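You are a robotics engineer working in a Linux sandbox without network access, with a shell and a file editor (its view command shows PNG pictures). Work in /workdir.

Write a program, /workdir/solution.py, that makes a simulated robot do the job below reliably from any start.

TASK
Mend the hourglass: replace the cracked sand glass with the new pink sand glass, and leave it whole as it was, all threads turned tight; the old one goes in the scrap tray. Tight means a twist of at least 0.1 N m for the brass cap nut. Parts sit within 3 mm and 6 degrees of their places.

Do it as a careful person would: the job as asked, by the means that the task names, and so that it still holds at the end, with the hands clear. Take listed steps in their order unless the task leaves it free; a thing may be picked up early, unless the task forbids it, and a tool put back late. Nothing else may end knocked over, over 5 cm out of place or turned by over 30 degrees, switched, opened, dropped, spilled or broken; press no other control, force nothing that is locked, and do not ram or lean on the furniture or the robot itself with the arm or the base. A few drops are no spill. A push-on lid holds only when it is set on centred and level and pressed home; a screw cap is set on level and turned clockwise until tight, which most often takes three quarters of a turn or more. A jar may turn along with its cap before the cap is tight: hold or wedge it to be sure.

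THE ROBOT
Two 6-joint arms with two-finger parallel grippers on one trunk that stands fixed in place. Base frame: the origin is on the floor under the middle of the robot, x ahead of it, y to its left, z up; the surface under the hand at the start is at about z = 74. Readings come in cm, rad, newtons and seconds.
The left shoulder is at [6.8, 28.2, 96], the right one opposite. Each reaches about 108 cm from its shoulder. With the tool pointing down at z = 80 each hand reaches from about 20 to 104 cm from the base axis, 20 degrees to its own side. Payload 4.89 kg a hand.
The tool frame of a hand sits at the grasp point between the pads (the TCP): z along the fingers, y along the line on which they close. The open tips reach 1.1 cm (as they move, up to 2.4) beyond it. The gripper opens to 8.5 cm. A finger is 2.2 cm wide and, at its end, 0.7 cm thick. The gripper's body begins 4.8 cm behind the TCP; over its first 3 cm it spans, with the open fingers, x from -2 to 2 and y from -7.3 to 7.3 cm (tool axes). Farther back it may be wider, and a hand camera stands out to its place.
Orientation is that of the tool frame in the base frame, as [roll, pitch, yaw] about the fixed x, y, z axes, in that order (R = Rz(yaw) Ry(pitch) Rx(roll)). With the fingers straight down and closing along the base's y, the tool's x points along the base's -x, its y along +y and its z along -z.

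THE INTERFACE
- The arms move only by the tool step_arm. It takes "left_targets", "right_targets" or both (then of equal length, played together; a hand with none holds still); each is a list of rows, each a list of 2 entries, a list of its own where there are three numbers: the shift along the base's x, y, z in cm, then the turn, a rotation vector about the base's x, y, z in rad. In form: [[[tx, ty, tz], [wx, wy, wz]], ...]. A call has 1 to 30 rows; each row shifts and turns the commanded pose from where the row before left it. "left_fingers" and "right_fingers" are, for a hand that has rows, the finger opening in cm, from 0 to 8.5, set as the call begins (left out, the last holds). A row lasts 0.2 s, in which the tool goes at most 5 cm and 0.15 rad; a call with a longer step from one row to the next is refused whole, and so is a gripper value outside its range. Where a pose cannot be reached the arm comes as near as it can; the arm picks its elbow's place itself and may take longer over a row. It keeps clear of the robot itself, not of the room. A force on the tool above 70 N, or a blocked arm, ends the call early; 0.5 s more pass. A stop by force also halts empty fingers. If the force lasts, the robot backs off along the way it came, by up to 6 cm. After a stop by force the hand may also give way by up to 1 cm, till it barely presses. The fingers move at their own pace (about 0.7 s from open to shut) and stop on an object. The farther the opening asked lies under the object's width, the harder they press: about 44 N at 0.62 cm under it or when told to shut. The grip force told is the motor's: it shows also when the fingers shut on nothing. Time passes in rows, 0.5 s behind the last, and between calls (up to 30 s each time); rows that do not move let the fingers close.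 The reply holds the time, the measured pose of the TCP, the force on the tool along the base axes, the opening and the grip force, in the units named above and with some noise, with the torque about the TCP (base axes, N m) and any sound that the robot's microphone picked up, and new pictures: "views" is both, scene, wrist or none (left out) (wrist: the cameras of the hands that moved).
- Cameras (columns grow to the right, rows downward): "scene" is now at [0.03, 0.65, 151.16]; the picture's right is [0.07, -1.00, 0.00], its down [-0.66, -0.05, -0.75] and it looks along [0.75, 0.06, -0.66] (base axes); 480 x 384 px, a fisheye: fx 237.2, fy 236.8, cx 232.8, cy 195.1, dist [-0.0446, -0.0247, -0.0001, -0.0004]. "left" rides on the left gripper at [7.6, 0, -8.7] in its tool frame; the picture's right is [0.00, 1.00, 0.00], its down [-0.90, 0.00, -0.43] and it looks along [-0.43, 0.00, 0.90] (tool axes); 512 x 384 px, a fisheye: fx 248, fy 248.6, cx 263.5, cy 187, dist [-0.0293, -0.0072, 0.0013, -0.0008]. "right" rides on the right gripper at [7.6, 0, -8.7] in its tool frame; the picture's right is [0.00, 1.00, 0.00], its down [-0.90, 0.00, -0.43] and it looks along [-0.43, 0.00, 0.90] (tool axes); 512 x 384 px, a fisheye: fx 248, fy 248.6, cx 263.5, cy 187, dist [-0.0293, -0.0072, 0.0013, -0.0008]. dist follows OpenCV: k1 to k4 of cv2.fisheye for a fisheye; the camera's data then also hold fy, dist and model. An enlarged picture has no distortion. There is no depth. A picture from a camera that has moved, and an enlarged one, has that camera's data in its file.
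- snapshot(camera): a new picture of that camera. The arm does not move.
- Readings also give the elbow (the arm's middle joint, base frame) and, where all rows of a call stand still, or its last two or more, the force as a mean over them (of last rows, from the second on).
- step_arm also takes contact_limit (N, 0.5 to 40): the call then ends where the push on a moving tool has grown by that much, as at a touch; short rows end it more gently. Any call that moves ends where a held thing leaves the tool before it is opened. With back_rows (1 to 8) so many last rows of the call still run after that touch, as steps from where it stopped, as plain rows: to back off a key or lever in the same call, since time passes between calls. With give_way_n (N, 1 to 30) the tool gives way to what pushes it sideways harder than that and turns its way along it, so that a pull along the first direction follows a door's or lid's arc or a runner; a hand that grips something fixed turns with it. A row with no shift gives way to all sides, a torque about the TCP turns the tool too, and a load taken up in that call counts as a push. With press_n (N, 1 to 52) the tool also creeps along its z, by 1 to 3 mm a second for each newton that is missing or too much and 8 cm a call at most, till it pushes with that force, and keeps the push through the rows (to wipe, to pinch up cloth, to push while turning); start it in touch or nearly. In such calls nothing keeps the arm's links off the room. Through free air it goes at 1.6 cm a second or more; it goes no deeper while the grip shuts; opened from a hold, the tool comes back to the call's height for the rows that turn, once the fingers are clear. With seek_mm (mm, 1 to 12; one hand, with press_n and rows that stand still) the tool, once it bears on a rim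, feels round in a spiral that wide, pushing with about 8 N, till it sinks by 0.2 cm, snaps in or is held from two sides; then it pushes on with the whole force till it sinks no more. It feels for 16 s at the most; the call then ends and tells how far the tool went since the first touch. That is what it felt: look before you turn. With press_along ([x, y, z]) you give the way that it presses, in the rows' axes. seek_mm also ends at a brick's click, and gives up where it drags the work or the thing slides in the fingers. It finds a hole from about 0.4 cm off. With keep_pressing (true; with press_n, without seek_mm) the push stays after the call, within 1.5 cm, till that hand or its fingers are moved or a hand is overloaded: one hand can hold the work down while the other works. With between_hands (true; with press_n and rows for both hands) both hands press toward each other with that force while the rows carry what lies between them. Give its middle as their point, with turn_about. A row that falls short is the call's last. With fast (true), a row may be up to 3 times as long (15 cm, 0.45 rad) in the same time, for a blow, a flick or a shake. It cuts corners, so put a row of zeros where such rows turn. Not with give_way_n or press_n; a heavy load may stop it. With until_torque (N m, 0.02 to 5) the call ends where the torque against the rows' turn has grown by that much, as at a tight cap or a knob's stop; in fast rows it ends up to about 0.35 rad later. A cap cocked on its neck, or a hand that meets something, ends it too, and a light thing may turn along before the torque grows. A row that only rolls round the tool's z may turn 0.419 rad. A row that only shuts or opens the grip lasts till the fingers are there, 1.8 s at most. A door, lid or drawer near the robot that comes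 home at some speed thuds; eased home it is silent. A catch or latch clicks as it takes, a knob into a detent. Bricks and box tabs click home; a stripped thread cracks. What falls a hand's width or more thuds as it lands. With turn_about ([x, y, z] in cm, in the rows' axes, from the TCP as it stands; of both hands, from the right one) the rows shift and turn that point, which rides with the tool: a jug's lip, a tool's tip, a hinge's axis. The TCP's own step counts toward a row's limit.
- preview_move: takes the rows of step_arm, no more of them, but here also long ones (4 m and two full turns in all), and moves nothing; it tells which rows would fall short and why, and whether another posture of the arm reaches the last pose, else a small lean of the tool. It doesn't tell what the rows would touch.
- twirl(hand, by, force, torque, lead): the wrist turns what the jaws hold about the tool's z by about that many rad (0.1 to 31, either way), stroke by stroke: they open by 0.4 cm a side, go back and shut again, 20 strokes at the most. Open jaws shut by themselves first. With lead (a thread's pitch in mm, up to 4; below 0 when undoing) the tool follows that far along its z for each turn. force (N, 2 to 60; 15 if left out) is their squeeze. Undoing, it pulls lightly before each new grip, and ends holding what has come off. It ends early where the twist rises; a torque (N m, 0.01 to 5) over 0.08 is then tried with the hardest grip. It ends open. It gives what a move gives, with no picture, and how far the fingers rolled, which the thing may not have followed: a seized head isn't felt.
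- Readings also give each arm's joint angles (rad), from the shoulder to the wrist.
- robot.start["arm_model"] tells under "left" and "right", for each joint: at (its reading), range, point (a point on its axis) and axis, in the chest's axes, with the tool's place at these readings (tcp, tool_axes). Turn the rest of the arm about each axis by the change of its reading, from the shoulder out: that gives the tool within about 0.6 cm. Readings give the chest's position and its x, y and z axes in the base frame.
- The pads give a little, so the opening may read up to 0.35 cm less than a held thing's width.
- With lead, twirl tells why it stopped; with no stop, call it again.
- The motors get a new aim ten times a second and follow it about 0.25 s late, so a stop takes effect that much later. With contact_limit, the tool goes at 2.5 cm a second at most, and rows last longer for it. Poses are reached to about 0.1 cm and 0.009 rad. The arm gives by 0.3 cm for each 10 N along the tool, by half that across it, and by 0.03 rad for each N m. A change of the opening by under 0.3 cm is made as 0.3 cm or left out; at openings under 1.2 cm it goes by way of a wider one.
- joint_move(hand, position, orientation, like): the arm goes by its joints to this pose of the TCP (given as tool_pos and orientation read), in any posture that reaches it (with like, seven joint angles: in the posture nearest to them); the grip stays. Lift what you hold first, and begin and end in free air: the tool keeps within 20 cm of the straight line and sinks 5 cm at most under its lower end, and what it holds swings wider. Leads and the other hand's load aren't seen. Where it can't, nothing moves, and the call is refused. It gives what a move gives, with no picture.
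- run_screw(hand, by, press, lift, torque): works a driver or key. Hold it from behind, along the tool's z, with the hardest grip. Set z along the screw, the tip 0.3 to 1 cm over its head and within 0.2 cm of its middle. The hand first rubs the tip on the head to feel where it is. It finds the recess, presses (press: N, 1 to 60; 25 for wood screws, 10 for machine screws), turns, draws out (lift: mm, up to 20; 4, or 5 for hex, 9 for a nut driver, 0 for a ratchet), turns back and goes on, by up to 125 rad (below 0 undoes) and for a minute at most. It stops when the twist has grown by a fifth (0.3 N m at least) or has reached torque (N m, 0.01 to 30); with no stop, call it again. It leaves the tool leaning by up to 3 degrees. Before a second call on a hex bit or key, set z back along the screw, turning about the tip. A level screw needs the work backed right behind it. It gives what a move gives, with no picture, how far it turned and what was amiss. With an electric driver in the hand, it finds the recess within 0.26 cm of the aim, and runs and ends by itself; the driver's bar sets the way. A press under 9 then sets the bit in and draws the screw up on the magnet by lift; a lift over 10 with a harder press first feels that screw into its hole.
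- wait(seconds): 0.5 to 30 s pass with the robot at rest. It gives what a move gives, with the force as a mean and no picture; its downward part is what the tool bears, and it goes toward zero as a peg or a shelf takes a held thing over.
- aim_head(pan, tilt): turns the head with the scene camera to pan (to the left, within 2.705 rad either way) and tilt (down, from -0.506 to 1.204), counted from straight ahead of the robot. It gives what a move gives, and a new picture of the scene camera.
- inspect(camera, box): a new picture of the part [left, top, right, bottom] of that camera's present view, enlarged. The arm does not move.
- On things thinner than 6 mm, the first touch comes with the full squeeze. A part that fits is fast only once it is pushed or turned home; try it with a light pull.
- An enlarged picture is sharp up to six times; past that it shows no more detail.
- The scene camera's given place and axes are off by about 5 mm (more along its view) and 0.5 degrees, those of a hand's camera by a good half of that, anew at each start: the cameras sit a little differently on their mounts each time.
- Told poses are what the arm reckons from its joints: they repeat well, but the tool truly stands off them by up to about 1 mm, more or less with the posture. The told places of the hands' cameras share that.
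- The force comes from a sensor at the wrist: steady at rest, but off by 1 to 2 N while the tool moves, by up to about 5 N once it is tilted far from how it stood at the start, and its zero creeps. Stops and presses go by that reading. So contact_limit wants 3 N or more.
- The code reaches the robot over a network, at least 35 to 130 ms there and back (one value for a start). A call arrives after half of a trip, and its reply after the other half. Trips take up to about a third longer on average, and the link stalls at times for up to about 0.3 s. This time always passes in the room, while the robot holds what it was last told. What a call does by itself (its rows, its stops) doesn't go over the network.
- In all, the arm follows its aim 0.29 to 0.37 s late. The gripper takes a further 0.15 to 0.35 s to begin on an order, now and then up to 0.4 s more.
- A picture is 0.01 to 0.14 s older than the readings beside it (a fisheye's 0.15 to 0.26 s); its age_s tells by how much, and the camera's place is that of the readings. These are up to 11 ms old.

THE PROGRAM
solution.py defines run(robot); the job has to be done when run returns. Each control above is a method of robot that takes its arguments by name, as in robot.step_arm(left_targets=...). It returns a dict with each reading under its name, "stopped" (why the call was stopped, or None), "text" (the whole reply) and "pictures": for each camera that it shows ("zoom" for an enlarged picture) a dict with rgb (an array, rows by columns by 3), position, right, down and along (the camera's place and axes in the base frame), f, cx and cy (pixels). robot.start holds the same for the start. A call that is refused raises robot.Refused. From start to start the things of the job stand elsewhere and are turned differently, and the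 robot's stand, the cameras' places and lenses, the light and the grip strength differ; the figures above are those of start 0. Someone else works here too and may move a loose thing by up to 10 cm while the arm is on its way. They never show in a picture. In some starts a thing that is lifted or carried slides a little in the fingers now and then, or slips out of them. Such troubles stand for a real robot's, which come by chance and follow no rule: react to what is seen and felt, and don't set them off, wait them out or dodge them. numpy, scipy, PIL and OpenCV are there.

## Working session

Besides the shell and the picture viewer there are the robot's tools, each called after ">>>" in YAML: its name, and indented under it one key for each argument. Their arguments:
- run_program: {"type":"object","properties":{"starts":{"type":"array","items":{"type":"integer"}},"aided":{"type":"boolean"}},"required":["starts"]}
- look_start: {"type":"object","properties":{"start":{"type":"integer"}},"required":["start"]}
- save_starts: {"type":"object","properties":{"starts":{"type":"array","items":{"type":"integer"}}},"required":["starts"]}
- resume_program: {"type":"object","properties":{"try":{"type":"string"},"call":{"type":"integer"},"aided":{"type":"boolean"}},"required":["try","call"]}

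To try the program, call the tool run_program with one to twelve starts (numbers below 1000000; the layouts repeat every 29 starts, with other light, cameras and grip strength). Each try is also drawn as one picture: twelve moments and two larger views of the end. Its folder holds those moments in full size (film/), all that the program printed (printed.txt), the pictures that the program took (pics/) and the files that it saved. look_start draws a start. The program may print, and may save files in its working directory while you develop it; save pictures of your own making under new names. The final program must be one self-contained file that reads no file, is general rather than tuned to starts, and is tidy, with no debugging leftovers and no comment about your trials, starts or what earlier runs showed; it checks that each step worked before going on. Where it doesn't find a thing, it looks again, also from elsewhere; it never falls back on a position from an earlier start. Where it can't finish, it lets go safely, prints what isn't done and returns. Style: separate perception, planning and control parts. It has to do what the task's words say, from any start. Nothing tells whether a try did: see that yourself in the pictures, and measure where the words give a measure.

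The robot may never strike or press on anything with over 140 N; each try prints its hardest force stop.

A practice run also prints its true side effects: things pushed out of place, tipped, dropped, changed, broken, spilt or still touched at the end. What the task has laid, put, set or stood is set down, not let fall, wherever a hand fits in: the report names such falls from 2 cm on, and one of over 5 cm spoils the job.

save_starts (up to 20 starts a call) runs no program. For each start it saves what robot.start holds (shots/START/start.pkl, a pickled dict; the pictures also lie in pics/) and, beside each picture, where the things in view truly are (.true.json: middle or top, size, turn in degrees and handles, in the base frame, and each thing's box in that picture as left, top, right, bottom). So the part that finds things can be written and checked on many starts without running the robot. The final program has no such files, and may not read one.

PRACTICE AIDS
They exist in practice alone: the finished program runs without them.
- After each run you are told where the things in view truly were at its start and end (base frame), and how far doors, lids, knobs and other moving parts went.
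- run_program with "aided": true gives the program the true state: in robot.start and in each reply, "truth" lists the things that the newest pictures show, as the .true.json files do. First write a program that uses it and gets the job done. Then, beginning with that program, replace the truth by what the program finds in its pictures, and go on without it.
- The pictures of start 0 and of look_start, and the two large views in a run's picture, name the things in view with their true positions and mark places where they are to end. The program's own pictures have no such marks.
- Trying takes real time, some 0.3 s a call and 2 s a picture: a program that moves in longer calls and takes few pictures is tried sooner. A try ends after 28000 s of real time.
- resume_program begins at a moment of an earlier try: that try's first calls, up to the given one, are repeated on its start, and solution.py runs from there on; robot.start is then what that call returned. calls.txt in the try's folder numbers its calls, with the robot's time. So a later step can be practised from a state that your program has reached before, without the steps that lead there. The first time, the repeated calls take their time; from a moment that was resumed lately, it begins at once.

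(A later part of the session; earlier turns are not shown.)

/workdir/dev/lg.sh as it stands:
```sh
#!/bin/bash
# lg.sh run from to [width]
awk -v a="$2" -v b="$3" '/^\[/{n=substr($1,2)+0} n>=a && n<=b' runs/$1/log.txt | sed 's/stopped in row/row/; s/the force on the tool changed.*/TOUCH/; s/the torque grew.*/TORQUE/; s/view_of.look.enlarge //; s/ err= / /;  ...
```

```bash
cd /workdir && cat src/g_job.py
```

```text
# ---------------------------------------------------------------------------
# The job
# ---------------------------------------------------------------------------

TABLE_MIDDLE = np.array([76.0, 0.0, 74.0])
TABLE_RADIUS = 42.0
REST = {"left": Pose(np.array([46.0, 38.0, 110.0]), FINGERS_DOWN),
        "right": Pose(np.array([46.0, -38.0, 110.0]), FINGERS_DOWN)}
FREE_HEIGHT = 25.0      # over the table: there the empty hand passes over everything
WORK_REACH = 74.0       # from each arm's root: there a hand stands upright over all three nuts
PITCH = 0.1
THREAD = 6 * TURN
STROKE = 5.6
TIGHT = 0.16            # N m: well over what is asked, and under what turns the frame on the table


class Workshop:
    """What is known of the things on the table, and the skills that handle them."""

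    def __init__(self, robot):
        self.link = Link(robot)
        self.head, self.left, self.right = Head(self.link), Hand(self.link, "left"), Hand(self.link, "right")
        self.frame = Part("hourglass", frame_shape(True, (0, 1, 2)))
        self.plate = Part("end plate", plate_shape())
        self.nuts = [Part("cap nut", nut_shape(), ("brass", 1.2, 1.0, 12.0)) for _ in POSTS]
        self.old_glass = Part("cracked glass", glass_shape(pink=False))
        self.new_glass = Part("pink glass", glass_shape(pink=True), ("pink", 2.5, 5.0, 45.0))
        self.plate_on, self.nuts_on = True, {0, 1, 2}
        self.standing = [self.frame]
        self.table_level, self.board_level = TABLE_MIDDLE[2], None
        self.table = self.tray = None

    # Moving about

    def obstacles(self, but=None):
        found = [(part.pose.place, part.radius + 1.5, part.hull(part.pose)[:, 2].max() + 0.6)
                 for part in self.standing if part is not but]
        return found + [(self.tray, 12.5, self.tray[2] + 2.5)]

    def travel(self, hand, goal, fingers=None):
        """Up, across and down to a pose: high with an empty hand, no higher than needed with a part."""
        level = max(hand.pose.place[2], goal.place[2])
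        if not hand.part and span(goal.place - hand.pose.place) > 3:
            level = max(level, self.table_level + FREE_HEIGHT)
        start, end = (Pose(at_height(pose.place, level), pose.axes) for pose in (hand.pose, goal))
        points = hand_hull(max(hand.opening, fingers or 0))
        if hand.part:
            points = np.vstack([points, hand.part.hull(hand.hold)])
        lift = UP * rise_needed(points, start, end, self.obstacles())
        pace = 2.0 if hand.part else 4.0
        if level + lift[2] > hand.pose.place[2] + 0.3:
            hand.go(start.shifted(lift), pace)
        hand.go(end.shifted(lift), pace, fingers)
        if level + lift[2] > goal.place[2] + 0.3 and hand.go(goal, 1.0, touch=6):
            raise Trouble("something is in the hand's way")

    def withdraw(self, hand):
        if np.linalg.norm(hand.pose.place - REST[hand.name].place) > 1:
            self.travel(hand, REST[hand.name])

    def first_in_reach(self, hand, poses):
        """The first of these tool poses that the arm takes with some reach to spare."""
        for pose in poses:
            if hand.reaches(pose.shifted(2.0 * heading(hand.outward(pose.place)))):
                return pose
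        raise Trouble("a part is out of reach")

    # Looking

    def view_of(self, hand, part, margin=0.5):
        points = part.hull(part.pose)
        view = hand.look(np.vstack([points + margin * heading(k * TURN / 4) for k in range(4)]))
        view.blockers = [(other.shape, other.pose) for other in self.standing if other is not part]
        if hand.part and hand.part is not part:
            solid = [Lathe("held", lathe.profile[1:-1], lathe.at) for lathe in hand.part.round_pieces]
            view.blockers.append((solid, view.tool @ hand.hold))
        return view

    def levels(self):
        return [self.table_level, self.board_level]

    def measure(self, hand, part):
        """Updates the part's pose from where the hand is now. Returns whether the part was there."""
        view = self.view_of(hand, part)
        fit = track(view, part) or spot(view, part, part.pose.place, 3.0, [part.pose.place[2] + part.heights[0]])
        if fit:
            part.pose = fit.pose
        return fit is not None

    def search(self, hand, part):
        """Looks for a part that has been moved: with the hand's camera from high up, then with the head."""
        last = part.pose.place
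        for side in (0.0, 0.9, -0.9):
            yaw = hand.outward(last) + side
            over = Pose(at_height(last, self.table_level + 36) - 9 * heading(yaw), pointing(yaw))
            if hand.part or not hand.reaches(over):
                continue
            self.travel(hand, over, OPEN)
            view = hand.look([last + 24 * heading(k * TURN / 8) for k in range(8)])
            fit = spot(view, part, last, 14.0, self.levels())
            if fit:
                part.pose = fit.pose
                return
        self.withdraw(hand)
        view = self.head.look(TABLE_MIDDLE, TABLE_RADIUS)
        fit = spot(view, part, last, 30.0, self.levels(), STANDING + [0, 0, 0.3, 0, 0, 0])
        if not fit:
            raise Trouble(f"the {part.name} is nowhere to be seen")
        part.pose = fit.pose

    def find(self, hand, part, vantage, fingers=None):
        """Brings the hand to vantage(pose of the part) and measures the part from there."""
        for _ in range(5):
            self.travel(hand, vantage(part.pose), fingers)
            before = part.pose.place
            if not self.measure(hand, part):
                self.search(hand, part)
            elif span(part.pose.place - before) < 1.5:
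                return
        raise Trouble(f"the {part.name} cannot be made out")

    def over_frame(self, pose):
        return Pose(pose.place + UP * 24.0, FINGERS_DOWN)

    def calibrate(self, hand):
        """Learns how the hand's camera really sits, from views all round the frame."""
        self.find(hand, self.frame, self.over_frame, OPEN)
        views = []
        for roll in (-2.1, 0.0, 2.1):
            hand.wind(roll)
            views.append(self.view_of(hand, self.frame, 1.0))
        hand.wind(0.0)
        hand.go(Pose(self.frame.pose.place + [-6.0, 0.0, 30.0], FINGERS_DOWN))
        views.append(self.view_of(hand, self.frame, 1.0))
        fit = calibrate(views, self.frame, hand.mount_error)
        if not confirmed(fit, self.frame):
            raise Trouble(f"the {hand.name} camera could not be calibrated")
        self.frame.pose = fit.pose

    def check_hold(self, hand):
        """Measures how the held part sits in the fingers."""
        part = hand.part
        part.pose = hand.pose @ hand.hold
        view = self.view_of(hand, part, 1.0)
        view.blockers = []
        fits = [track(view, part, LOOSE, reach) for reach in (0.25, 0.7)]
        fit = max(filter(None, fits), key=lambda fit: fit.score, default=None)
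        if not fit:
            raise Trouble(f"the {part.name} cannot be made out in the fingers")
        part.pose, hand.hold = fit.pose, view.tool.inverse() @ fit.pose

    # Taking and setting down

    def close_on(self, hand, part, grip, shut=None):
        hand.set_fingers(grip.shut if shut is None else shut)
        if not hand.is_holding(grip):
            hand.set_fingers(grip.open)
            raise Slip(f"the fingers missed the {part.name}")

    def take(self, hand, part, grip, goal):
        """Goes down over a part to the grasp goal and shuts the fingers on it."""
        hand.go(goal.shifted(UP * min(hand.pose.place[2] - goal.place[2], 4.5)), 2.0, grip.open)
        if hand.go(goal, 0.5, touch=4):
            if hand.pose.place[2] > goal.place[2] + 0.5:
                hand.rise(4.0)
                raise Slip(f"the fingers came down on the {part.name}")
            goal = goal.shifted(UP * (hand.pose.place[2] + 0.2 - goal.place[2]))
        hand.settle(goal)
        self.close_on(hand, part, grip)
        self.note_taken(hand, part, grip)

    def note_taken(self, hand, part, grip):
        hand.part, hand.grip, hand.hold = part, grip, hand.pose.inverse() @ part.pose
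        if part in self.standing:
            self.standing.remove(part)

    def lower(self, hand, goal, force=3.0):
        """Lowers the held part onto the goal until it bears. Returns how far over the goal it does."""
        touched = hand.go(goal.shifted(UP * -0.6), 0.12, touch=force)
        return hand.pose.place[2] - goal.place[2] if touched else -0.6

    def let_go(self, hand, clear=5.0):
        part, hand.part = hand.part, None
        part.pose = hand.pose @ hand.hold
        hand.set_fingers(hand.grip.open)
        hand.rise(clear)

    def set_down(self, hand, place, axes):
        """Stands the held part with its foot at a place and lets go."""
        part = hand.part
        origin = place - UP * part.heights[0]
        self.travel(hand, setting(hand.hold, origin + UP * 1.5, axes))
        self.check_hold(hand)
        goal = setting(hand.hold, origin, axes)
        hand.go(goal.shifted(UP * 0.9), 0.5, touch=4)
        if abs(self.lower(hand, goal)) > 0.5:
            raise Trouble(f"the {part.name} found no footing")
        self.let_go(hand, 7.0)
        part.pose = Pose.upright(at_height(part.pose.place, origin[2]), part.pose.yaw)
        self.standing.append(part)

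    def park(self, hand, wish):
        """Stands the held part on the bare table, where the hand can come at it again."""
        part = hand.part
        taken = [(other.pose.place, other.radius + (11.5 if other.heights[1] > 5 else part.radius + 3.5))
                 for other in self.standing]
        self.set_down(hand, at_height(free_spot(self.table, wish, part.radius + 2.5, taken), self.table_level),
                      hand.pose.axes)
        if not self.measure(hand, part):
            self.search(hand, part)

    def retry(self, step, *arguments):
        """Runs a step again, from a new look, when a part was missed or slipped."""
        for _ in range(4):
            try:
                return step(*arguments)
            except Slip as slip:
                print(f"{slip}; trying again")
        return step(*arguments)


class Mending(Workshop):
    """The steps of the job."""

    def refit(self):
        self.frame.shape = frame_shape(self.plate_on, self.nuts_on)

    def survey(self):
        for hand in (self.left, self.right):
            hand.go(REST[hand.name], 4.0, OPEN)
        coarse = STANDING + [0, 0, 0.6, 0, 0, 0]
        for shift in ([0, 0, 0], [8, 0, 0], [5, 15, 0], [5, -15, 0]):
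            centre = TABLE_MIDDLE + shift
            view = self.head.look(centre, TABLE_RADIUS)
            fits = [spot(view, part, centre, 32.0, [self.table_level + 0.5], coarse)
                    for part in (self.frame, self.new_glass)]
            self.tray = spot_tray(view, centre + UP * 2.5, TABLE_RADIUS)
            if all(fits) and self.tray is not None:
                break
        else:
            raise Trouble("the hourglass, the pink glass and the tray are not all to be seen")
        self.frame.pose, self.new_glass.pose = (fit.pose for fit in fits)
        self.standing.append(self.new_glass)
        self.table = bare_table(view, TABLE_MIDDLE, TABLE_RADIUS)
        self.board_level = self.frame.pose.place[2]

    def choose_work_place(self):
        """A bare spot near the hourglass in easy reach of both arms, whose height a fingertip then feels."""
        points, bare = self.table
        near = np.all([np.linalg.norm((points - hand.root)[:, :2], axis=1) < WORK_REACH + 4
                       for hand in (self.left, self.right)], axis=0)
        self.work_place = free_spot((points, bare * near), self.frame.pose.place, self.frame.radius + 3.5,
                                    [(self.frame.pose.place, 18.0)])
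        hand = self.left
        over = Pose(self.work_place + UP * (FINGER_REACH + 2.0), FINGERS_DOWN)
        self.travel(hand, over, 1.5)
        if not hand.go(over.shifted(UP * -4.0), 0.14, touch=4):
            raise Trouble("the table is not where it should be")
        self.table_level = self.work_place[2] = hand.pose.place[2] - FINGER_REACH
        hand.rise(3.0)

    def knob_hold(self, pose, far):
        """The most upright grasp of the hourglass that also reaches over a far place."""
        yaw = self.left.outward(far)
        there = Pose(at_height(far, self.board_level + 4.0))
        leans = np.radians(np.arange(0, 36, 5))
        choice = self.first_in_reach(self.left, (knob_grasp(there, WHOLE_GRIP, yaw, lean) for lean in leans))
        return knob_grasp(pose, WHOLE_GRIP, yaw, np.arccos(-choice.axes[2, 2]))

    def carry_hourglass(self, goal):
        """Takes the whole hourglass by its knob and carries it, just clear of the board, to a pose."""
        hand, frame = self.left, self.frame
        far = max(frame.pose.place, goal.place, key=lambda place: span(place - hand.root))
        self.take(hand, frame, WHOLE_GRIP, self.knob_hold(frame.pose, far))
        try:
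            level = self.board_level + 0.9
            hand.rise(level - frame.pose.place[2], 0.3)
            self.check_hold(hand)
            if hand.go(setting(hand.hold, at_height(goal.place, level), hand.pose.axes, goal.yaw), 0.5, touch=8):
                raise Trouble("the hourglass met something on its way")
            self.lower(hand, setting(hand.hold, goal.place, hand.pose.axes), 5.0)
            self.let_go(hand, 4.0)
        finally:
            frame.pose = Pose.upright((hand.pose @ hand.hold).place, (hand.pose @ hand.hold).yaw)
            self.standing.append(frame)
        frame.pose.place[2] = goal.place[2]

    def before_frame(self, pose):
        yaw = self.left.outward(pose.place)
        return self.first_in_reach(self.left, (
            Pose(pose.place + UP * 26.0 - back * heading(yaw), pointing(yaw, lean))
            for back, lean in ((3, 0), (7, 0), (11, 0.1), (13, 0.3))))

    def bring_hourglass_near(self):
        hand, frame = self.left, self.frame
        self.travel(hand, self.before_frame(frame.pose), OPEN)
        view = self.view_of(hand, frame, 2.0)
        fit = spot(view, frame, frame.pose.place, 4.0, [self.board_level], STANDING + [0, 0, 0.6, 0, 0, 0])
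        if not fit:
            self.search(hand, frame)
            raise Slip("the hourglass has been moved")
        frame.pose = self.home = fit.pose
        self.board_level = fit.pose.place[2]
        self.carry_hourglass(Pose.upright(self.work_place, frame.pose.yaw))
        self.calibrate(hand)
        self.home = fit_shape([view], frame.shape, self.home, STANDING + [0, 0, 0.6, 0, 0, 0], 0.6).pose
        self.board_level = self.home.place[2]

    def put_hourglass_back(self):
        self.find(self.left, self.frame, self.before_frame, OPEN)
        self.carry_hourglass(self.home)
        self.find(self.left, self.frame, self.before_frame, OPEN)

    # The nuts

    def nut_seat(self, k, frame=None):
        return (frame or self.frame.pose).out(POSTS[k] + UP * PLATE_TOP)

    def over_nut(self, k):
        return lambda frame: grasp(Pose(self.nut_seat(k, frame) + UP * 4.0), NUT_GRIP, FINGERS_DOWN)

    def centre_on(self, nut):
        """With the open fingers round a nut on its stud, looks at it and moves onto its axis."""
        hand = self.left
        view = self.view_of(hand, nut, 0.6)
        view.blockers = []
        fit = track(view, nut) or spot(view, nut, nut.pose.place, 0.8, [nut.pose.place[2]])
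        if not fit:
            hand.rise(4.0)
            hand.wind(0.0)
            raise Slip("the nut is not between the fingers")
        nut.pose = Pose.upright(at_height(fit.pose.place, nut.pose.place[2]))
        goal = grasp(nut.pose, NUT_GRIP, levelled(hand.pose.axes))
        if abs(goal.place[2] - hand.pose.place[2]) > 0.07:
            hand.go(goal, 0.5)
        hand.settle(goal)

    def stroke(self, nut, angle, **options):
        """Turns the gripped nut, following its thread. Returns whether the twist rose."""
        start = self.left.reading("joint angles")[-1]
        stopped = self.left.swing(angle, -PITCH * angle / TURN, **options)
        done = self.left.wrist_sense * (self.left.reading("joint angles")[-1] - start)
        nut.pose = nut.pose.shifted(-UP * PITCH * done / TURN)
        return stopped

    def come_onto_nut(self, k, nut, roll):
        """Goes down over the nut on post k, with the wrist wound to a roll."""
        hand = self.left
        raised = nut.pose.place[2] - self.nut_seat(k)[2] if nut.pose else 0.0
        self.find(hand, self.frame, self.over_nut(k), NUT_GRIP.open)
        nut.pose = Pose.upright(self.nut_seat(k) + UP * raised)
        hand.wind(roll)
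        if hand.go(grasp(nut.pose, NUT_GRIP, levelled(hand.pose.axes)), 0.5, touch=4):
            hand.rise(4.0)
            hand.wind(0.0)
            raise Slip("the fingers came down on the nut")

    def unscrew(self, k):
        hand, nut = self.left, self.nuts[k]
        self.come_onto_nut(k, nut, STROKE / 2)
        for stroke in range(14):
            self.centre_on(nut)
            if stroke == 0:
                self.close_on(hand, nut, NUT_GRIP, 0.0)
                self.stroke(nut, -0.6, pace=0.1)
            self.close_on(hand, nut, NUT_GRIP)
            self.stroke(nut, -STROKE + (0.6 if stroke == 0 else 0.0))
            top = self.nut_seat(k)[2] + PITCH * THREAD / TURN
            if nut.pose.place[2] > top:
                nut.pose.place[2] = top
                start = hand.pose
                if not hand.rise(0.5, 0.05, touch=3):
                    nut.pose = nut.pose.shifted(hand.pose.place - start.place)
                    break
            hand.set_fingers(NUT_GRIP.open)
            hand.wind(STROKE / 2)
        else:
            raise Trouble("a nut does not come off")
        self.note_taken(hand, nut, NUT_GRIP)
        self.nuts_on.remove(k)
        self.refit()
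        hand.rise(1.6, 0.5)
        hand.wind(0.0)
        self.check_hold(hand)
        self.park(hand, self.frame.pose.place + [-6.0 + 6.0 * k, 18.0, 0.0])

    def screw_on(self, k):
        hand, nut = self.left, self.nuts[k]
        self.find(hand, nut, lambda pose: grasp(pose, NUT_GRIP, FINGERS_DOWN).shifted(UP * 4.5), NUT_GRIP.open)
        self.take(hand, nut, NUT_GRIP, grasp(nut.pose, NUT_GRIP, FINGERS_DOWN))
        hand.rise(2.0)
        self.check_hold(hand)
        self.find(hand, self.frame, self.over_nut(k))
        hand.wind(-STROKE / 2)
        self.check_hold(hand)
        goal = setting(hand.hold, self.nut_seat(k) + UP * PITCH * THREAD / TURN, hand.pose.axes)
        hand.go(goal.shifted(UP * 0.7), 0.5, touch=4)
        hand.settle(goal.shifted(UP * 0.7), hand.hold.place)
        miss = self.lower(hand, goal)
        if abs(miss) > 0.25:
            raise Trouble("a nut does not go onto its stud")
        nut.pose = Pose.upright(at_height((hand.pose @ hand.hold).place, self.nut_seat(k)[2] + PITCH * THREAD / TURN))
        hand.rise(-0.08)
        self.stroke(nut, STROKE, about=nut.pose.place)
        hand.part = None
        for _ in range(12):
            hand.set_fingers(NUT_GRIP.open)
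            hand.wind(-STROKE / 2)
            self.centre_on(nut)
            self.close_on(hand, nut, NUT_GRIP)
            near_seat = nut.pose.place[2] - self.nut_seat(k)[2] < PITCH * (STROKE + 1.5) / TURN
            if self.stroke(nut, STROKE, pace=0.15 if near_seat else 0.41, until_torque=0.06) and near_seat:
                break
            nut.pose.place[2] = max(nut.pose.place[2], self.nut_seat(k)[2])
        else:
            raise Trouble("a nut does not come to its seat")
        self.nuts_on.add(k)
        self.refit()
        self.tighten(nut)
        hand.rise(4.0)
        hand.wind(0.0)
        self.find(hand, self.frame, self.over_nut(k))

    def tighten(self, nut):
        hand = self.left
        hand.set_fingers(NUT_GRIP.open)
        hand.wind(-1.5)
        self.centre_on(nut)
        idle = hand.twist()
        self.close_on(hand, nut, NUT_GRIP, 0.0)
        twists = [0.0]
        for _ in range(60):
            hand.swing(0.035)
            twists.append(hand.twist() - idle)
            if np.mean(twists[-2:]) > TIGHT:
                break
        else:
            raise Trouble("a nut does not get tight")
        hand.set_fingers(NUT_GRIP.open)

    # The plate

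    def take_plate_off(self):
        hand, plate = self.left, self.plate
        self.find(hand, self.frame, self.over_frame, OPEN)
        plate.pose = self.frame.pose.shifted(UP * PLATE_TOP)
        self.take(hand, plate, PLATE_GRIP, grasp(plate.pose, PLATE_GRIP, FINGERS_DOWN))
        if hand.rise(3.6, 0.25, touch=6):
            raise Trouble("the end plate does not come off")
        self.plate_on = False
        self.refit()
        self.check_hold(hand)
        self.park(hand, self.frame.pose.place + [-2.0, -18.0, 0.0])

    def put_plate_on(self):
        hand, plate = self.left, self.plate
        self.find(hand, plate, lambda pose: Pose(pose.place + UP * 8.0, FINGERS_DOWN), OPEN)
        self.take(hand, plate, PLATE_GRIP, grasp(plate.pose, PLATE_GRIP, FINGERS_DOWN))
        hand.rise(2.0)
        self.check_hold(hand)
        self.find(hand, self.frame, lambda pose: Pose(pose.place + [8.0, 0.0, 23.5], FINGERS_DOWN))
        seat = self.frame.pose.out(UP * PLATE_TOP)
        self.travel(hand, setting(hand.hold, seat + UP * 3.6, FINGERS_DOWN, self.frame.pose.yaw))
        self.check_hold(hand)
        goal = setting(hand.hold, seat, hand.pose.axes, self.frame.pose.yaw)
        hand.go(goal.shifted(UP * 2.4), 0.5, touch=4)
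        hand.settle(goal.shifted(UP * 2.4), hand.hold.place, 0.04)
        if abs(self.lower(hand, goal, 4.0)) > 0.2:
            raise Trouble("the end plate does not go onto the studs")
        self.let_go(hand)
        self.plate_on = True
        self.refit()
        self.find(hand, self.frame, self.over_frame, OPEN)

    # The glasses

    def glass_seat(self, frame=None):
        return (frame or self.frame.pose).out(UP * GLASS_SEAT)

    def scrap_old_glass(self):
        hand, glass = self.right, self.old_glass
        self.withdraw(self.left)
        self.calibrate(hand)
        glass.pose = Pose.upright(self.glass_seat())
        self.find(hand, glass, lambda pose: Pose(pose.place + [-3.0, 0.0, 24.0], FINGERS_DOWN), OPEN)
        axes = between_posts(self.frame.pose, hand.outward(glass.pose.place))
        goal = grasp(glass.pose, GLASS_GRIP, axes)
        self.travel(hand, goal.shifted(UP * 10.0), GLASS_GRIP.open)
        hand.go(goal.shifted(UP * 4.0), 0.5, touch=4)
        self.take(hand, glass, GLASS_GRIP, goal)
        if hand.rise(STUD_TOP - GLASS_SEAT + 1.2, 0.5, touch=6):
            raise Trouble("the cracked glass does not come out")
        self.check_hold(hand)
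        yaw = hand.outward(self.tray)
        place = at_height(self.tray, self.board_level + 0.4) - 1.5 * heading(yaw)
        self.travel(hand, setting(hand.hold, place + UP * 16.0 - 9.0 * heading(yaw), pointing(yaw, GLASS_LEAN)))
        seen = spot_tray(hand.look([self.tray + 18 * heading(k * TURN / 8) for k in range(8)]), self.tray, 22.0)
        if seen is not None:
            self.tray = seen
        place = at_height(self.tray, self.board_level + 0.4) - 1.5 * heading(yaw)
        self.set_down(hand, place, pointing(yaw, GLASS_LEAN))
        hand.set_fingers(OPEN)
        if not self.measure(hand, glass):
            raise Trouble("the cracked glass is not seen in the tray")
        self.withdraw(hand)

    def put_new_glass_in(self):
        hand, glass = self.left, self.new_glass

        def vantage(pose):
            yaw = hand.outward(pose.place)
            return grasp(pose, GLASS_GRIP, pointing(yaw, GLASS_LEAN)).shifted(UP * 7.0 - 5.0 * heading(yaw))

        glass.pose.place[2] = self.board_level
        self.find(hand, glass, vantage, OPEN)
        goal = grasp(glass.pose, GLASS_GRIP, hand.pose.axes)
        hand.go(goal.shifted(UP * 6.0))
        self.take(hand, glass, GLASS_GRIP, goal)
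        hand.rise(1.5, 0.5)
        self.check_hold(hand)

        def over(frame, height=STUD_TOP - GLASS_SEAT + 1.2):
            return setting(hand.hold, self.glass_seat(frame) + UP * height,
                           between_posts(frame, hand.outward(frame.place)))

        self.find(hand, self.frame, over)
        self.check_hold(hand)
        if hand.go(over(self.frame.pose, 1.3), 0.5, touch=4):
            raise Trouble("the pink glass met something on its way in")
        hand.settle(over(self.frame.pose, 1.3), hand.hold.place)
        if abs(self.lower(hand, over(self.frame.pose, 0.0))) > 0.25:
            raise Trouble("the pink glass does not go into its ring")
        self.let_go(hand, 10.0)
        self.find(hand, self.frame, self.over_frame, OPEN)
        glass.pose = Pose.upright(self.glass_seat())
        if not self.measure(hand, glass):
            raise Trouble("the pink glass is not seen in the frame")

    def steps(self):
        return [("find the things", self.survey),
                ("choose a place to work", self.choose_work_place),
                ("bring the hourglass near", self.bring_hourglass_near),
                *((f"unscrew nut {k + 1}", self.unscrew, k) for k in range(3)),
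                ("take the end plate off", self.take_plate_off),
                ("put the cracked glass in the tray", self.scrap_old_glass),
                ("put the pink glass in", self.put_new_glass_in),
                ("put the end plate on", self.put_plate_on),
                *((f"screw nut {k + 1} tight", self.screw_on, k) for k in range(3)),
                ("put the hourglass back", self.put_hourglass_back),
                ("clear the hands", self.withdraw, self.left)]


def run(robot):
    job = Mending(robot)
    steps = job.steps()
    for number, (_, step, *arguments) in enumerate(steps):
        try:
            job.retry(step, *arguments)
        except (Trouble, robot.Refused) as trouble:
            print(f"Stopped: {trouble}. Not done: {', '.join(name for name, *_ in steps[number:])}.")
            return
    print("The hourglass is mended.")
```

```bash
cd /workdir && ls runs/013_start5 runs/013_start5/film; tail -30 runs/013_start5/log.txt | cut -c1-260; grep -n "== STEP\|PRINT" runs/013_start5/log.txt
```

```text
runs/013_start5:
calls.txt
film
film.png
log.txt
pics
printed.txt
solution.py

runs/013_start5/film:
00_0s.png
01_34s.png
02_62s.png
03_98s.png
04_122s.png
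05_154s.png
06_215s.png
07_275s.png
08_350s.png
09_436s.png
10_539s.png
11_654s.png
   T frame [62.4, 7.3, 82.5] -86.0 0 | pink [62.4, 7.4, 98.8] -130.0 0 | plate [60.4, -10.5, 75.7] -86.0 0 | nut [56.4, 25.5, 75.0] -164.0 0 | nut [62.4, 25.5, 75.0] -165.0 0 | nut [68.4, 25.5, 75.0] -163.0 0 | cracked [83.4, -13.8, 81.6] -130.0 0 | tray [84.6
   FIT glass [62.44  7.32 91.91] yaw -40.5 tilt 0.0 d=[ 0.02  0.03 -0.  ] s=0.48 err= w=4.72 glass:0.48 sand:0.50
   FIT glass [62.44  7.32 91.91] yaw -40.5 tilt 0.0 d=[ 0.02  0.03 -0.  ] s=0.48 err= w=4.72 glass:0.48 sand:0.49
[351] put_new_glass_in.go l t=640.7 p=[62.29, 7.6, 88.34] tilt=[ 160. -257.] q6=-0.681 F=[0.3, 0.1, -1.5] Mz=-0.03 w=4.72 g=8.0  
[352] put_new_glass_in.go l t=641.6 p=[62.29, 7.6, 87.89] tilt=[ 160. -257.] q6=-0.681 F=[0.4, 0.7, -1.4] Mz=-0.03 w=4.72 g=7.8  
[353] put_new_glass_in.settle.go l t=642.5 p=[62.29, 7.5, 87.94] tilt=[ 160. -257.] q6=-0.679 F=[0.3, 1.1, -1.2] Mz=-0.05 w=4.72 g=7.1  
[354] put_new_glass_in.lower.go l t=645.6 p=[62.27, 7.51, 86.65] tilt=[ 160. -257.] q6=-0.679 F=[0.4, 0.6, -0.3] Mz=-0.05 w=4.72 g=6.8 STOP stopped in row 13 (left hand): the force on the tool changed by as much as was asked; the commanded pose now lies on the
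[355] put_new_glass_in.let_go.set_fingers l t=646.9 p=[62.27, 7.51, 86.65] tilt=[ 160. -257.] q6=-0.679 F=[0.7, 0.4, -0.2] Mz=-0.06 w=5.95 g=0.1  
[356] let_go.rise.go l t=649.8 p=[62.3, 7.53, 96.67] tilt=[ 161. -256.] q6=-0.679 F=[-0.1, 0.7, -1.1] Mz=-0.04 w=5.95 g=0.0  
[357] find.travel.go l t=650.6 p=[62.26, 7.54, 97.66] tilt=[ 160. -257.] q6=-0.679 F=[0.8, 1.1, -0.9] Mz=-0.08 w=5.95 g=0.1  
[358] find.travel.go l t=652.9 p=[62.4, 7.17, 97.74] tilt=[ 3. -2.] q6=0.353 F=[-0.6, -0.2, 0.6] Mz=0.01 w=8.52 g=0.0  
[360] view_of.look.enlarge ZOOM {'camera': 'left', 'box': [169, 76, 361, 267]}
   T frame [62.4, 7.3, 82.5] -86.0 0 | pink [62.3, 7.3, 82.3] -130.0 0 | plate [60.4, -10.5, 75.7] -86.0 0 | nut [56.4, 25.5, 75.0] -164.0 0 | nut [62.4, 25.5, 75.0] -165.0 0 | nut [68.4, 25.5, 75.0] -163.0 0 | cracked [83.4, -13.8, 81.6] -130.0 0 | tray [84.6
   FIT base [62.45  7.3  73.69] yaw 4.1 tilt 0.1 d=[ 0.01  0.05 -0.04] s=0.57 err= w=8.52 base:0.70 post0:0.47 post1:0.31 post2:0.33 shoulder0:0.53 shoulder1:0.57 shoulder2:0.66 stud0:0.54 stud1:0.66 stud2:0.68
[361] view_of.look.enlarge ZOOM {'camera': 'left', 'box': [209, 105, 320, 216]}
   T frame [62.4, 7.3, 82.5] -86.0 0 | pink [62.3, 7.3, 82.3] -130.0 0 | plate [60.4, -10.5, 75.7] -86.0 0 | nut [56.4, 25.5, 75.0] -164.0 0 | nut [62.4, 25.5, 75.0] -165.0 0 | nut [68.4, 25.5, 75.0] -163.0 0 | cracked [83.4, -13.8, 81.6] -130.0 0 | tray [84.6
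   FIT glass [62.4   7.35 75.47] yaw 0.0 tilt 0.0 d=[-0.05  0.06 -0.02] s=0.42 err= w=8.52 glass:0.56 sand:0.14
   FIT glass [62.41  7.35 75.47] yaw 0.0 tilt 0.0 d=[ 0.03  0.   -0.02] s=0.42 err= w=8.52 glass:0.56 sand:0.14
Traceback (most recent call last):
  File "solution.py", line 1366, in w
    try: return _retry(self,step,*a)
                ~~~~~~^^^^^^^^^^^^^^
  File "solution.py", line 982, in retry
    return step(*arguments)
  File "solution.py", line 1303, in put_new_glass_in
    raise Trouble("the pink glass is not seen in the frame")
<run_path>.Trouble: the pink glass is not seen in the frame

PRINT Stopped: the pink glass is not seen in the frame. Not done: put the pink glass in, put the end plate on, screw nut 1 tight, screw nut 2 tight, screw nut 3 tight, put the hourglass back, clear the hands.
END 652.9 42.112145868
1:== STEP survey () 0
12:== STEP choose_work_place () 3.6
18:== STEP bring_hourglass_near () 35.7
82:== STEP unscrew (0,) 116.7
166:== STEP unscrew (1,) 242.2
247:== STEP unscrew (2,) 359.2
333:== STEP take_plate_off () 480.8
362:== STEP scrap_old_glass () 517.2
423:== STEP put_new_glass_in () 605.6
473:PRINT Stopped: the pink glass is not seen in the frame. Not done: put the pink glass in, put the end plate on, screw nut 1 tight, screw nut 2 tight, screw nut 3 tight, put the hourglass back, clear the hands.
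```

```bash
cd /workdir && dev/lg.sh 013_start1 0 80 210
```

```text
== STEP survey () 0
[1] survey.go l t=1.6 p=[45.97,38.03,109.99] tilt=[-0. -2.] q6=-0.246 F=[0.1,0.4,-0.8] Mz=-0.02 w=8.53 g=0.0 
[2] survey.go r t=3.4 p=[45.99,-38.03,110.01] tilt=[2. 4.] q6=-0.243 F=[0.1,0.1,0.6] Mz=0.01 w=8.53 g=0.0 
[5] survey.look.enlarge ZOOM {'camera': 'scene','box': [137,118,328,308]}
 T frame [86.6,10.3,83.2] -89.0 0 | pink [92.3,23.4,81.2] -89.0 0 | plate [86.6,10.3,90.7] -89.0 0 | nut [91.3,10.4,91.9] -89.0 0 | nut [84.2,14.3,91.9] -89.0 0 | nut [84.3,6.2,91.9] -89.0 0 | cracked [86.6,10.
 FIT base [85.76 10.08 73.87] yaw 1.4 tilt 0.0 d=[ 0.8 -0.16 -0.41] s=0.61 w=0.0 base:0.61 knob:0.58 nut0:0.51 nut1:0.55 nut2:0.64 plate:0.67 post0:0.42 post1:0.83 post2:0.79 shoulder1:0.52 shoulder2:0.40
 FIT base [86.65 9.57 73.9 ] yaw -11.2 tilt 0.0 d=[-0.87 -0.03 -0.38] s=0.32 w=0.0 base:0.20 knob:0.12 nut0:0.10 nut1:0.33 nut2:0.67 plate:0.26 post0:0.05 post1:0.15 post2:0.77 shoulder2:0.56
 FIT base [104.27 11.13 74.32] yaw -36.5 tilt 0.0 d=[ 0.11 -0.39 0.04] s=0.19 w=0.0 base:0.32 knob:0.22 nut0:0.12 nut1:0.27 nut2:0.23 plate:0.16 post0:0.06 post1:0.09 post2:0.10 shoulder2:0.03
 FIT glass [85.48 -5.89 74.42] yaw -0.0 tilt 0.0 d=[-0.26 -0.83 -0.08] s=0.15 w=0.0 glass:0.17 sand:0.13
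 FIT glass [ 85.97 -16.52 74.44] yaw 0.0 tilt 0.0 d=[-0. -0.21 -0.06] s=0.15 w=0.0 glass:0.10 sand:0.24
 FIT glass [90.74 22.95 74.35] yaw 0.0 tilt 0.0 d=[ 0.34 0.31 -0.15] s=0.62 w=0.0 glass:0.51 sand:0.81
== STEP choose_work_place () 3.4
[6] choose_work_place.travel.go l t=15.1 p=[66.46,7.0,109.93] tilt=[3. 2.] q6=0.339 F=[-0.4,0.9,-0.3] Mz=-0.01 w=1.51 g=0.0 
[7] choose_work_place.travel.go l t=27.6 p=[66.51,7.01,80.56] tilt=[ 4. -1.] q6=0.33 F=[0.3,0.9,0.1] Mz=0.0 w=1.51 g=0.1 
[8] choose_work_place.travel.go l t=29.1 p=[66.5,7.01,78.62] tilt=[-5. -1.] q6=0.328 F=[0.2,0.5,0.5] Mz=0.0 w=1.51 g=0.1 
[9] choose_work_place.go l t=33.7 p=[66.47,7.0,76.41] tilt=[-5. 2.] q6=0.328 F=[-0.2,0.9,0.7] Mz=0.01 w=1.51 g=0.1 STOP row 20 (left hand): TOUCH
[10] choose_work_place.rise.go l t=35.3 p=[66.47,7.02,79.41] tilt=[ 3. -0.] q6=0.33 F=[0.6,0.7,-0.7] Mz=-0.03 w=1.51 g=0.1 
== STEP bring_hourglass_near () 35.3
[11] preview every row is in reach
[12] bring_hourglass_near.travel.go l t=37.4 p=[66.49,7.0,99.93] tilt=[ 3. -0.] q6=0.33 F=[0.0,0.6,-0.2] Mz=-0.02 w=1.51 g=0.1 
[13] bring_hourglass_near.travel.go l t=39.1 p=[82.99,11.23,99.81] tilt=[-7. 1.] q6=-0.161 F=[0.2,0.6,-0.3] Mz=-0.01 w=8.53 g=0.1 
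[15] ZOOM {'camera': 'left','box': [161,90,366,296]}
 T frame [86.6,10.3,83.2] -89.0 0 | pink [92.3,23.4,81.2] -89.0 0 | plate [86.6,10.3,90.7] -89.0 0 | nut [91.3,10.4,91.9] -89.0 0 | nut [84.2,14.3,91.9] -89.0 0 | nut [84.3,6.2,91.9] -89.0 0 | cracked [86.6,10.
 FIT base [86.43 10.01 74.54] yaw 1.3 tilt 0.0 d=[-0.61 0.12 0.89] s=0.42 w=8.53 base:0.47 knob:0.50 nut0:0.60 nut1:0.28 nut2:0.32 plate:0.48 post1:0.23 post2:0.28
 FIT base [86.42 10. 74.06] yaw -0.9 tilt 0.0 d=[-0.16 0.11 0.41] s=0.27 w=8.53 base:0.38 knob:0.30 nut0:0.11 nut1:0.47 nut2:0.16 plate:0.31 post1:0.15 post2:0.10
 FIT base [86.56 9.72 74.14] yaw 0.7 tilt 0.0 d=[-0.21 0.2 0.49] s=0.23 w=8.53 base:0.32 knob:0.11 nut0:0.15 nut1:0.14 nut2:0.37 plate:0.35 post1:0.06 post2:0.32
[16] preview every row is in reach
[17] carry_hourglass.take.go l t=48.2 p=[86.4,10.03,97.79] tilt=[ 3. -7.] q6=-0.157 F=[-0.4,0.2,-0.4] Mz=-0.01 w=3.59 g=0.2 
[18] carry_hourglass.take.go l t=50.8 p=[86.39,10.02,93.37] tilt=[1. 3.] q6=-0.154 F=[-0.2,0.9,0.5] Mz=-0.01 w=3.59 g=0.0 
[19] take.close_on.set_fingers l t=52.2 p=[86.47,10.14,93.42] tilt=[1. 3.] q6=-0.154 F=[0.9,3.1,-0.2] Mz=0.0 w=2.08 g=33.0 
[20] carry_hourglass.rise.go l t=53.9 p=[86.46,10.0,94.27] tilt=[1. 2.] q6=-0.154 F=[0.3,0.8,-9.7] Mz=-0.02 w=2.08 g=33.3 
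[22] ZOOM {'camera': 'left','box': [123,64,403,345]}
 T frame [86.5,10.1,84.1] -89.0 0 | pink [92.3,23.4,81.2] -89.0 0 | plate [86.5,10.0,91.6] -89.0 0 | nut [91.2,10.1,92.8] -89.0 0 | nut [84.1,14.0,92.8] -89.0 0 | nut [84.3,5.9,92.8] -89.0 0 | cracked [86.5,10.
 FIT base [86.19 9.92 75.59] yaw 1.0 tilt 0.4 d=[-0.23 0.07 0.2 ] s=0.55 w=2.08 base:0.69 knob:0.40 nut0:0.46 nut1:0.62 nut2:0.48 plate:0.69 post1:0.15
 FIT base [86.19 9.92 75.59] yaw 1.0 tilt 0.4 d=[-0.22 0.07 0.2 ] s=0.55 w=2.08 base:0.68 knob:0.40 nut0:0.46 nut1:0.62 nut2:0.48 plate:0.69 post1:0.15
[23] bring_hourglass_near.carry_hourglass.go l t=62.3 p=[71.74,7.91,94.33] tilt=[-6. 3.] q6=-0.073 F=[0.9,0.8,-9.4] Mz=-0.02 w=2.08 g=32.1 
[24] bring_hourglass_near.carry_hourglass.go l t=65.0 p=[66.84,7.22,94.29] tilt=[-6. 3.] q6=-0.042 F=[0.0,0.8,-9.7] Mz=-0.01 w=2.08 g=32.6 
[25] carry_hourglass.lower.go l t=69.2 p=[66.73,7.2,92.67] tilt=[ 1. -6.] q6=-0.044 F=[0.5,0.6,-8.1] Mz=-0.02 w=2.08 g=32.6 STOP row 17 (left hand): TOUCH
[26] carry_hourglass.let_go.set_fingers l t=70.6 p=[66.74,7.2,92.68] tilt=[ 1. -6.] q6=-0.044 F=[-0.2,0.5,0.1] Mz=-0.01 w=3.56 g=0.1 
[27] let_go.rise.go l t=72.4 p=[66.72,7.19,96.72] tilt=[ 1. -6.] q6=-0.044 F=[-0.2,0.6,-0.5] Mz=-0.03 w=3.56 g=0.1 
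[28] find.travel.go l t=73.4 p=[66.72,7.18,97.93] tilt=[ 1. -6.] q6=-0.044 F=[0.1,0.6,-0.5] Mz=-0.02 w=3.56 g=0.1 
[29] find.travel.go l t=75.4 p=[66.44,7.09,98.02] tilt=[10. -4.] q6=0.326 F=[0.0,0.7,-0.5] Mz=-0.01 w=8.53 g=0.0 
[31] ZOOM {'camera': 'left','box': [162,75,364,277]}
 T frame [66.8,7.2,82.5] -88.0 0 | pink [92.3,23.4,81.2] -89.0 0 | plate [66.8,7.2,90.0] -88.0 0 | nut [71.5,7.3,91.2] -88.0 0 | nut [64.4,11.2,91.2] -88.0 0 | nut [64.6,3.0,91.2] -88.0 0 | cracked [66.8,7.2,82
 FIT base [66.61 6.94 74.02] yaw 1.4 tilt 0.1 d=[ 0.14 -0.06 0.03] s=0.60 w=8.53 base:0.51 knob:0.64 nut0:0.59 nut1:0.55 nut2:0.56 plate:0.69
[32] calibrate.wind.swing l t=78.7 p=[66.46,7.06,98.05] tilt=[1. 5.] q6=2.105 F=[0.3,0.4,-0.8] Mz=-0.01 w=8.53 g=0.2 
[34] ZOOM {'camera': 'left','box': [152,67,369,284]}
 T frame [66.8,7.2,82.5] -88.0 0 | pink [92.3,23.4,81.2] -89.0 0 | plate [66.8,7.2,90.0] -88.0 0 | nut [71.5,7.3,91.2] -88.0 0 | nut [64.4,11.2,91.2] -88.0 0 | nut [64.6,3.0,91.2] -88.0 0 | cracked [66.8,7.2,82
[35] calibrate.wind.swing l t=81.9 p=[66.42,7.06,98.01] tilt=[ 6. -4.] q6=-0.003 F=[0.6,0.9,-0.6] Mz=-0.01 w=8.53 g=0.0 
[37] ZOOM {'camera': 'left','box': [155,71,370,286]}
 T frame [66.8,7.2,82.5] -88.0 0 | pink [92.3,23.4,81.2] -89.0 0 | plate [66.8,7.2,90.0] -88.0 0 | nut [71.5,7.3,91.2] -88.0 0 | nut [64.4,11.2,91.2] -88.0 0 | nut [64.6,3.0,91.2] -88.0 0 | cracked [66.8,7.2,82
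[38] calibrate.wind.swing l t=85.3 p=[66.46,7.05,98.04] tilt=[-6. -4.] q6=-2.105 F=[0.0,0.5,-1.0] Mz=-0.01 w=8.53 g=0.0 
[40] ZOOM {'camera': 'left','box': [158,70,370,282]}
 T frame [66.8,7.2,82.5] -88.0 0 | pink [92.3,23.4,81.2] -89.0 0 | plate [66.8,7.2,90.0] -88.0 0 | nut [71.5,7.3,91.2] -88.0 0 | nut [64.4,11.2,91.2] -88.0 0 | nut [64.6,3.0,91.2] -88.0 0 | cracked [66.8,7.2,82
[41] calibrate.wind.swing l t=88.5 p=[66.41,7.06,98.03] tilt=[ 7. -1.] q6=0.005 F=[0.2,1.2,-0.5] Mz=0.0 w=8.53 g=0.1 
[42] bring_hourglass_near.calibrate.go l t=90.0 p=[60.66,6.94,104.01] tilt=[ 0. -0.] q6=0.365 F=[0.6,0.4,-0.8] Mz=-0.02 w=8.53 g=0.1 
[44] ZOOM {'camera': 'left','box': [179,111,348,280]}
 T frame [66.8,7.2,82.5] -88.0 0 | pink [92.3,23.4,81.2] -89.0 0 | plate [66.8,7.2,90.0] -88.0 0 | nut [71.5,7.3,91.2] -88.0 0 | nut [64.4,11.2,91.2] -88.0 0 | nut [64.6,3.0,91.2] -88.0 0 | cracked [66.8,7.2,82
 FIT base [66.64 7.15 74.02] yaw 1.3 tilt 0.0 d=[ 0.04 0.21 -0. ] s=0.52 err=[np.float64(0.1596),np.float64(0.1064),np.float64(-0.0019),np.float64(0.0026),np.float64(0.0035),np.float64(0.0024)] w=8.53 base:0.60
 FIT base [66.64 7.15 74.02] yaw 1.2 tilt 0.0 d=[-0. 0.01 0. ] s=0.58 err=[np.float64(0.1537),np.float64(0.0858),np.float64(0.0078),np.float64(0.0015),np.float64(0.0038),np.float64(0.0035)] w=8.53 base:0.57 kno
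 FIT base [66.64 7.16 74.02] yaw 1.2 tilt 0.1 d=[0. 0. 0.] s=0.58 err=[np.float64(0.1511),np.float64(0.0864),np.float64(0.0068),np.float64(0.0016),np.float64(0.0039),np.float64(0.004)] w=8.53 base:0.57 knob:0.4
 FIT base [86.42 10.25 74.72] yaw 0.9 tilt 0.0 d=[-0.01 0.24 0.17] s=0.59 w=8.53 base:0.54 knob:0.59 nut0:0.60 nut1:0.72 nut2:0.53 plate:0.61 post1:0.28 post2:0.06
== STEP unscrew (0,) 90.0
[45] find.travel.go l t=95.1 p=[71.37,7.2,104.01] tilt=[-3. 2.] q6=0.309 F=[-0.1,0.4,-0.9] Mz=0.0 w=3.17 g=0.0 
[46] find.travel.go l t=98.7 p=[71.32,7.32,96.95] tilt=[5. 2.] q6=0.309 F=[0.6,0.4,0.2] Mz=0.01 w=3.17 g=0.1 
[48] ZOOM {'camera': 'left','box': [143,5,379,241]}
 T frame [66.8,7.2,82.5] -88.0 0 | pink [92.3,23.4,81.2] -89.0 0 | plate [66.8,7.2,90.0] -88.0 0 | nut [71.5,7.3,91.2] -88.0 0 | nut [64.4,11.2,91.2] -88.0 0 | nut [64.6,3.0,91.2] -88.0 0 | cracked [66.8,7.2,82
 FIT base [66.64 7.2 74. ] yaw 1.2 tilt 0.1 d=[-0. 0.04 -0.02] s=0.59 w=3.17 knob:0.46 nut0:0.57 nut1:0.56 nut2:0.54 plate:0.80
[49] come_onto_nut.wind.swing l t=102.5 p=[71.33,7.32,96.95] tilt=[-9. 3.] q6=-2.808 F=[0.2,0.4,-1.0] Mz=-0.02 w=3.17 g=0.0 
[50] unscrew.come_onto_nut.go l t=104.9 p=[71.35,7.24,93.0] tilt=[2. 4.] q6=-2.801 F=[0.2,0.9,-0.3] Mz=0.0 w=3.17 g=0.1 
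[52] ZOOM {'camera': 'left','box': [217,189,307,279]}
 T frame [66.8,7.2,82.5] -88.0 0 | pink [92.3,23.4,81.2] -89.0 0 | plate [66.8,7.2,90.0] -88.0 0 | nut [71.5,7.3,91.2] -88.0 0 | nut [64.4,11.2,91.2] -88.0 0 | nut [64.6,3.0,91.2] -88.0 0 | cracked [66.8,7.2,82
 FIT nut [71.33 7.23 90.2 ] yaw -0.0 tilt 0.0 d=[-0.01 -0.05 -0. ] s=0.55 w=3.17 nut:0.55
[53] unscrew.close_on.set_fingers l t=107.5 p=[71.35,7.26,93.02] tilt=[2. 4.] q6=-2.803 F=[0.7,1.9,-0.3] Mz=-0.01 w=2.08 g=32.3 
[54] unscrew.stroke.swing l t=109.5 p=[71.33,7.21,93.04] tilt=[6. 4.] q6=-2.203 F=[2.4,0.2,0.1] Mz=-0.02 w=2.08 g=33.0 
[55] unscrew.close_on.set_fingers l t=111.2 p=[71.35,7.21,93.02] tilt=[7. 4.] q6=-2.201 F=[2.3,0.1,1.8] Mz=0.0 w=2.08 g=11.0 
[56] unscrew.stroke.swing l t=114.6 p=[71.37,7.24,93.06] tilt=[ 4. -3.] q6=2.798 F=[2.2,0.7,-0.8] Mz=-0.02 w=2.08 g=11.4 
[57] unscrew.set_fingers l t=116.0 p=[71.3,7.27,93.08] tilt=[ 4. -3.] q6=2.798 F=[-0.2,0.7,-0.4] Mz=-0.02 w=3.25 g=0.0 
[58] unscrew.wind.swing l t=119.6 p=[71.31,7.28,93.13] tilt=[2. 2.] q6=-2.8 F=[0.0,0.4,-0.3] Mz=-0.01 w=3.25 g=0.0 
[60] ZOOM {'camera': 'left','box': [219,188,309,278]}
 T frame [66.8,7.1,82.5] -89.0 0 | pink [92.3,23.4,81.2] -89.0 0 | plate [66.8,7.1,90.0] -89.0 0 | nut [71.5,7.2,91.3] -128.0 0 | nut [64.4,11.1,91.2] -89.0 0 | nut [64.6,3.0,91.2] -89.0 0 | cracked [66.8,7.1,8
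 FIT nut [71.34 7.16 90.3 ] yaw -0.0 tilt 0.0 d=[ 0.01 -0.07 0.01] s=0.55 w=3.25 nut:0.55
[61] unscrew.centre_on.go l t=121.8 p=[71.4,7.1,93.08] tilt=[2. 2.] q6=-2.796 F=[0.0,0.8,-0.3] Mz=-0.01 w=3.25 g=0.0 
[62] centre_on.settle.go l t=122.8 p=[71.3,7.19,92.97] tilt=[ 2. -7.] q6=-2.8 F=[-0.4,0.7,-0.9] Mz=-0.01 w=3.25 g=0.0 
[63] unscrew.close_on.set_fingers l t=124.2 p=[71.31,7.18,92.97] tilt=[ 2. -7.] q6=-2.8 F=[0.1,-0.1,-0.1] Mz=-0.01 w=2.08 g=9.6 
[64] unscrew.stroke.swing l t=127.8 p=[71.38,7.19,93.11] tilt=[-4. -2.] q6=2.798 F=[2.4,1.2,-1.6] Mz=-0.02 w=2.08 g=9.3 
[65] unscrew.set_fingers l t=129.2 p=[71.28,7.18,93.11] tilt=[-3. -2.] q6=2.8 F=[0.7,0.7,-0.9] Mz=0.0 w=3.2 g=0.0 
[66] unscrew.wind.swing l t=132.8 p=[71.28,7.2,93.12] tilt=[-6. -8.] q6=-2.803 F=[-0.5,0.8,-0.9] Mz=0.01 w=3.25 g=0.1 
[68] ZOOM {'camera': 'left','box': [219,189,309,279]}
 T frame [66.9,7.1,82.5] -90.0 0 | pink [92.3,23.4,81.2] -89.0 0 | plate [66.9,7.1,90.0] -90.0 0 | nut [71.6,7.1,91.4] -167.0 0 | nut [64.6,11.1,91.2] -90.0 0 | nut [64.6,3.0,91.2] -90.0 0 | cracked [66.9,7.1,8
 FIT nut [71.46 7.06 90.38] yaw 0.0 tilt 0.0 d=[ 0.12 -0.11 -0. ] s=0.60 w=3.25 nut:0.60
[69] centre_on.settle.go l t=135.1 p=[71.46,7.01,93.13] tilt=[3. 2.] q6=-2.796 F=[0.7,0.8,-1.0] Mz=0.0 w=3.2 g=0.1 
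[70] unscrew.close_on.set_fingers l t=136.4 p=[71.49,7.04,93.12] tilt=[5. 2.] q6=-2.796 F=[1.3,0.5,-0.9] Mz=-0.01 w=2.03 g=9.1 
[71] unscrew.stroke.swing l t=140.1 p=[71.56,7.07,93.24] tilt=[8. 2.] q6=2.805 F=[3.0,1.1,-1.2] Mz=-0.02 w=2.03 g=8.7 
[72] unscrew.set_fingers l t=141.4 p=[71.49,7.02,93.26] tilt=[8. 2.] q6=2.805 F=[0.5,1.0,-0.6] Mz=-0.02 w=3.2 g=0.1 
[73] unscrew.wind.swing l t=145.0 p=[71.5,7.02,93.28] tilt=[7. 4.] q6=-2.803 F=[0.0,0.8,-0.3] Mz=-0.02 w=3.2 g=0.1 
[75] ZOOM {'camera': 'left','box': [217,190,307,280]}
 T frame [67.1,7.0,82.5] -90.0 0 | pink [92.3,23.4,81.2] -89.0 0 | plate [67.0,7.0,90.0] -90.0 0 | nut [71.8,7.0,91.5] 156.0 0 | nut [64.7,11.1,91.2] -90.0 0 | nut [64.7,3.0,91.2] -90.0 0 | cracked [67.1,7.0,82
 FIT nut [71.57 6.97 90.48] yaw -0.0 tilt 0.0 d=[ 0.11 -0.08 0.01] s=0.60 w=3.2 nut:0.60
[76] centre_on.settle.go l t=147.3 p=[71.5,7.03,93.27] tilt=[5. 4.] q6=-2.801 F=[0.2,0.8,-0.4] Mz=-0.02 w=3.2 g=0.0 
[77] centre_on.settle.go l t=148.3 p=[71.63,6.94,93.18] tilt=[-3. -6.] q6=-2.805 F=[-0.5,0.2,-0.5] Mz=-0.01 w=3.2 g=0.1 
[78] centre_on.settle.go l t=149.3 p=[71.63,6.92,93.19] tilt=[-4. 3.] q6=-2.801 F=[0.1,0.4,0.0] Mz=-0.02 w=3.2 g=0.0 
[79] unscrew.close_on.set_fingers l t=150.7 p=[71.63,6.95,93.27] tilt=[-4. 3.] q6=-2.801 F=[1.3,2.2,-0.6] Mz=-0.01 w=2.08 g=9.5 
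[80] unscrew.stroke.swing l t=154.2 p=[71.6,6.93,93.41] tilt=[2. 6.] q6=2.803 F=[2.9,1.1,-0.1] Mz=-0.01 w=2.08 g=9.5 
```

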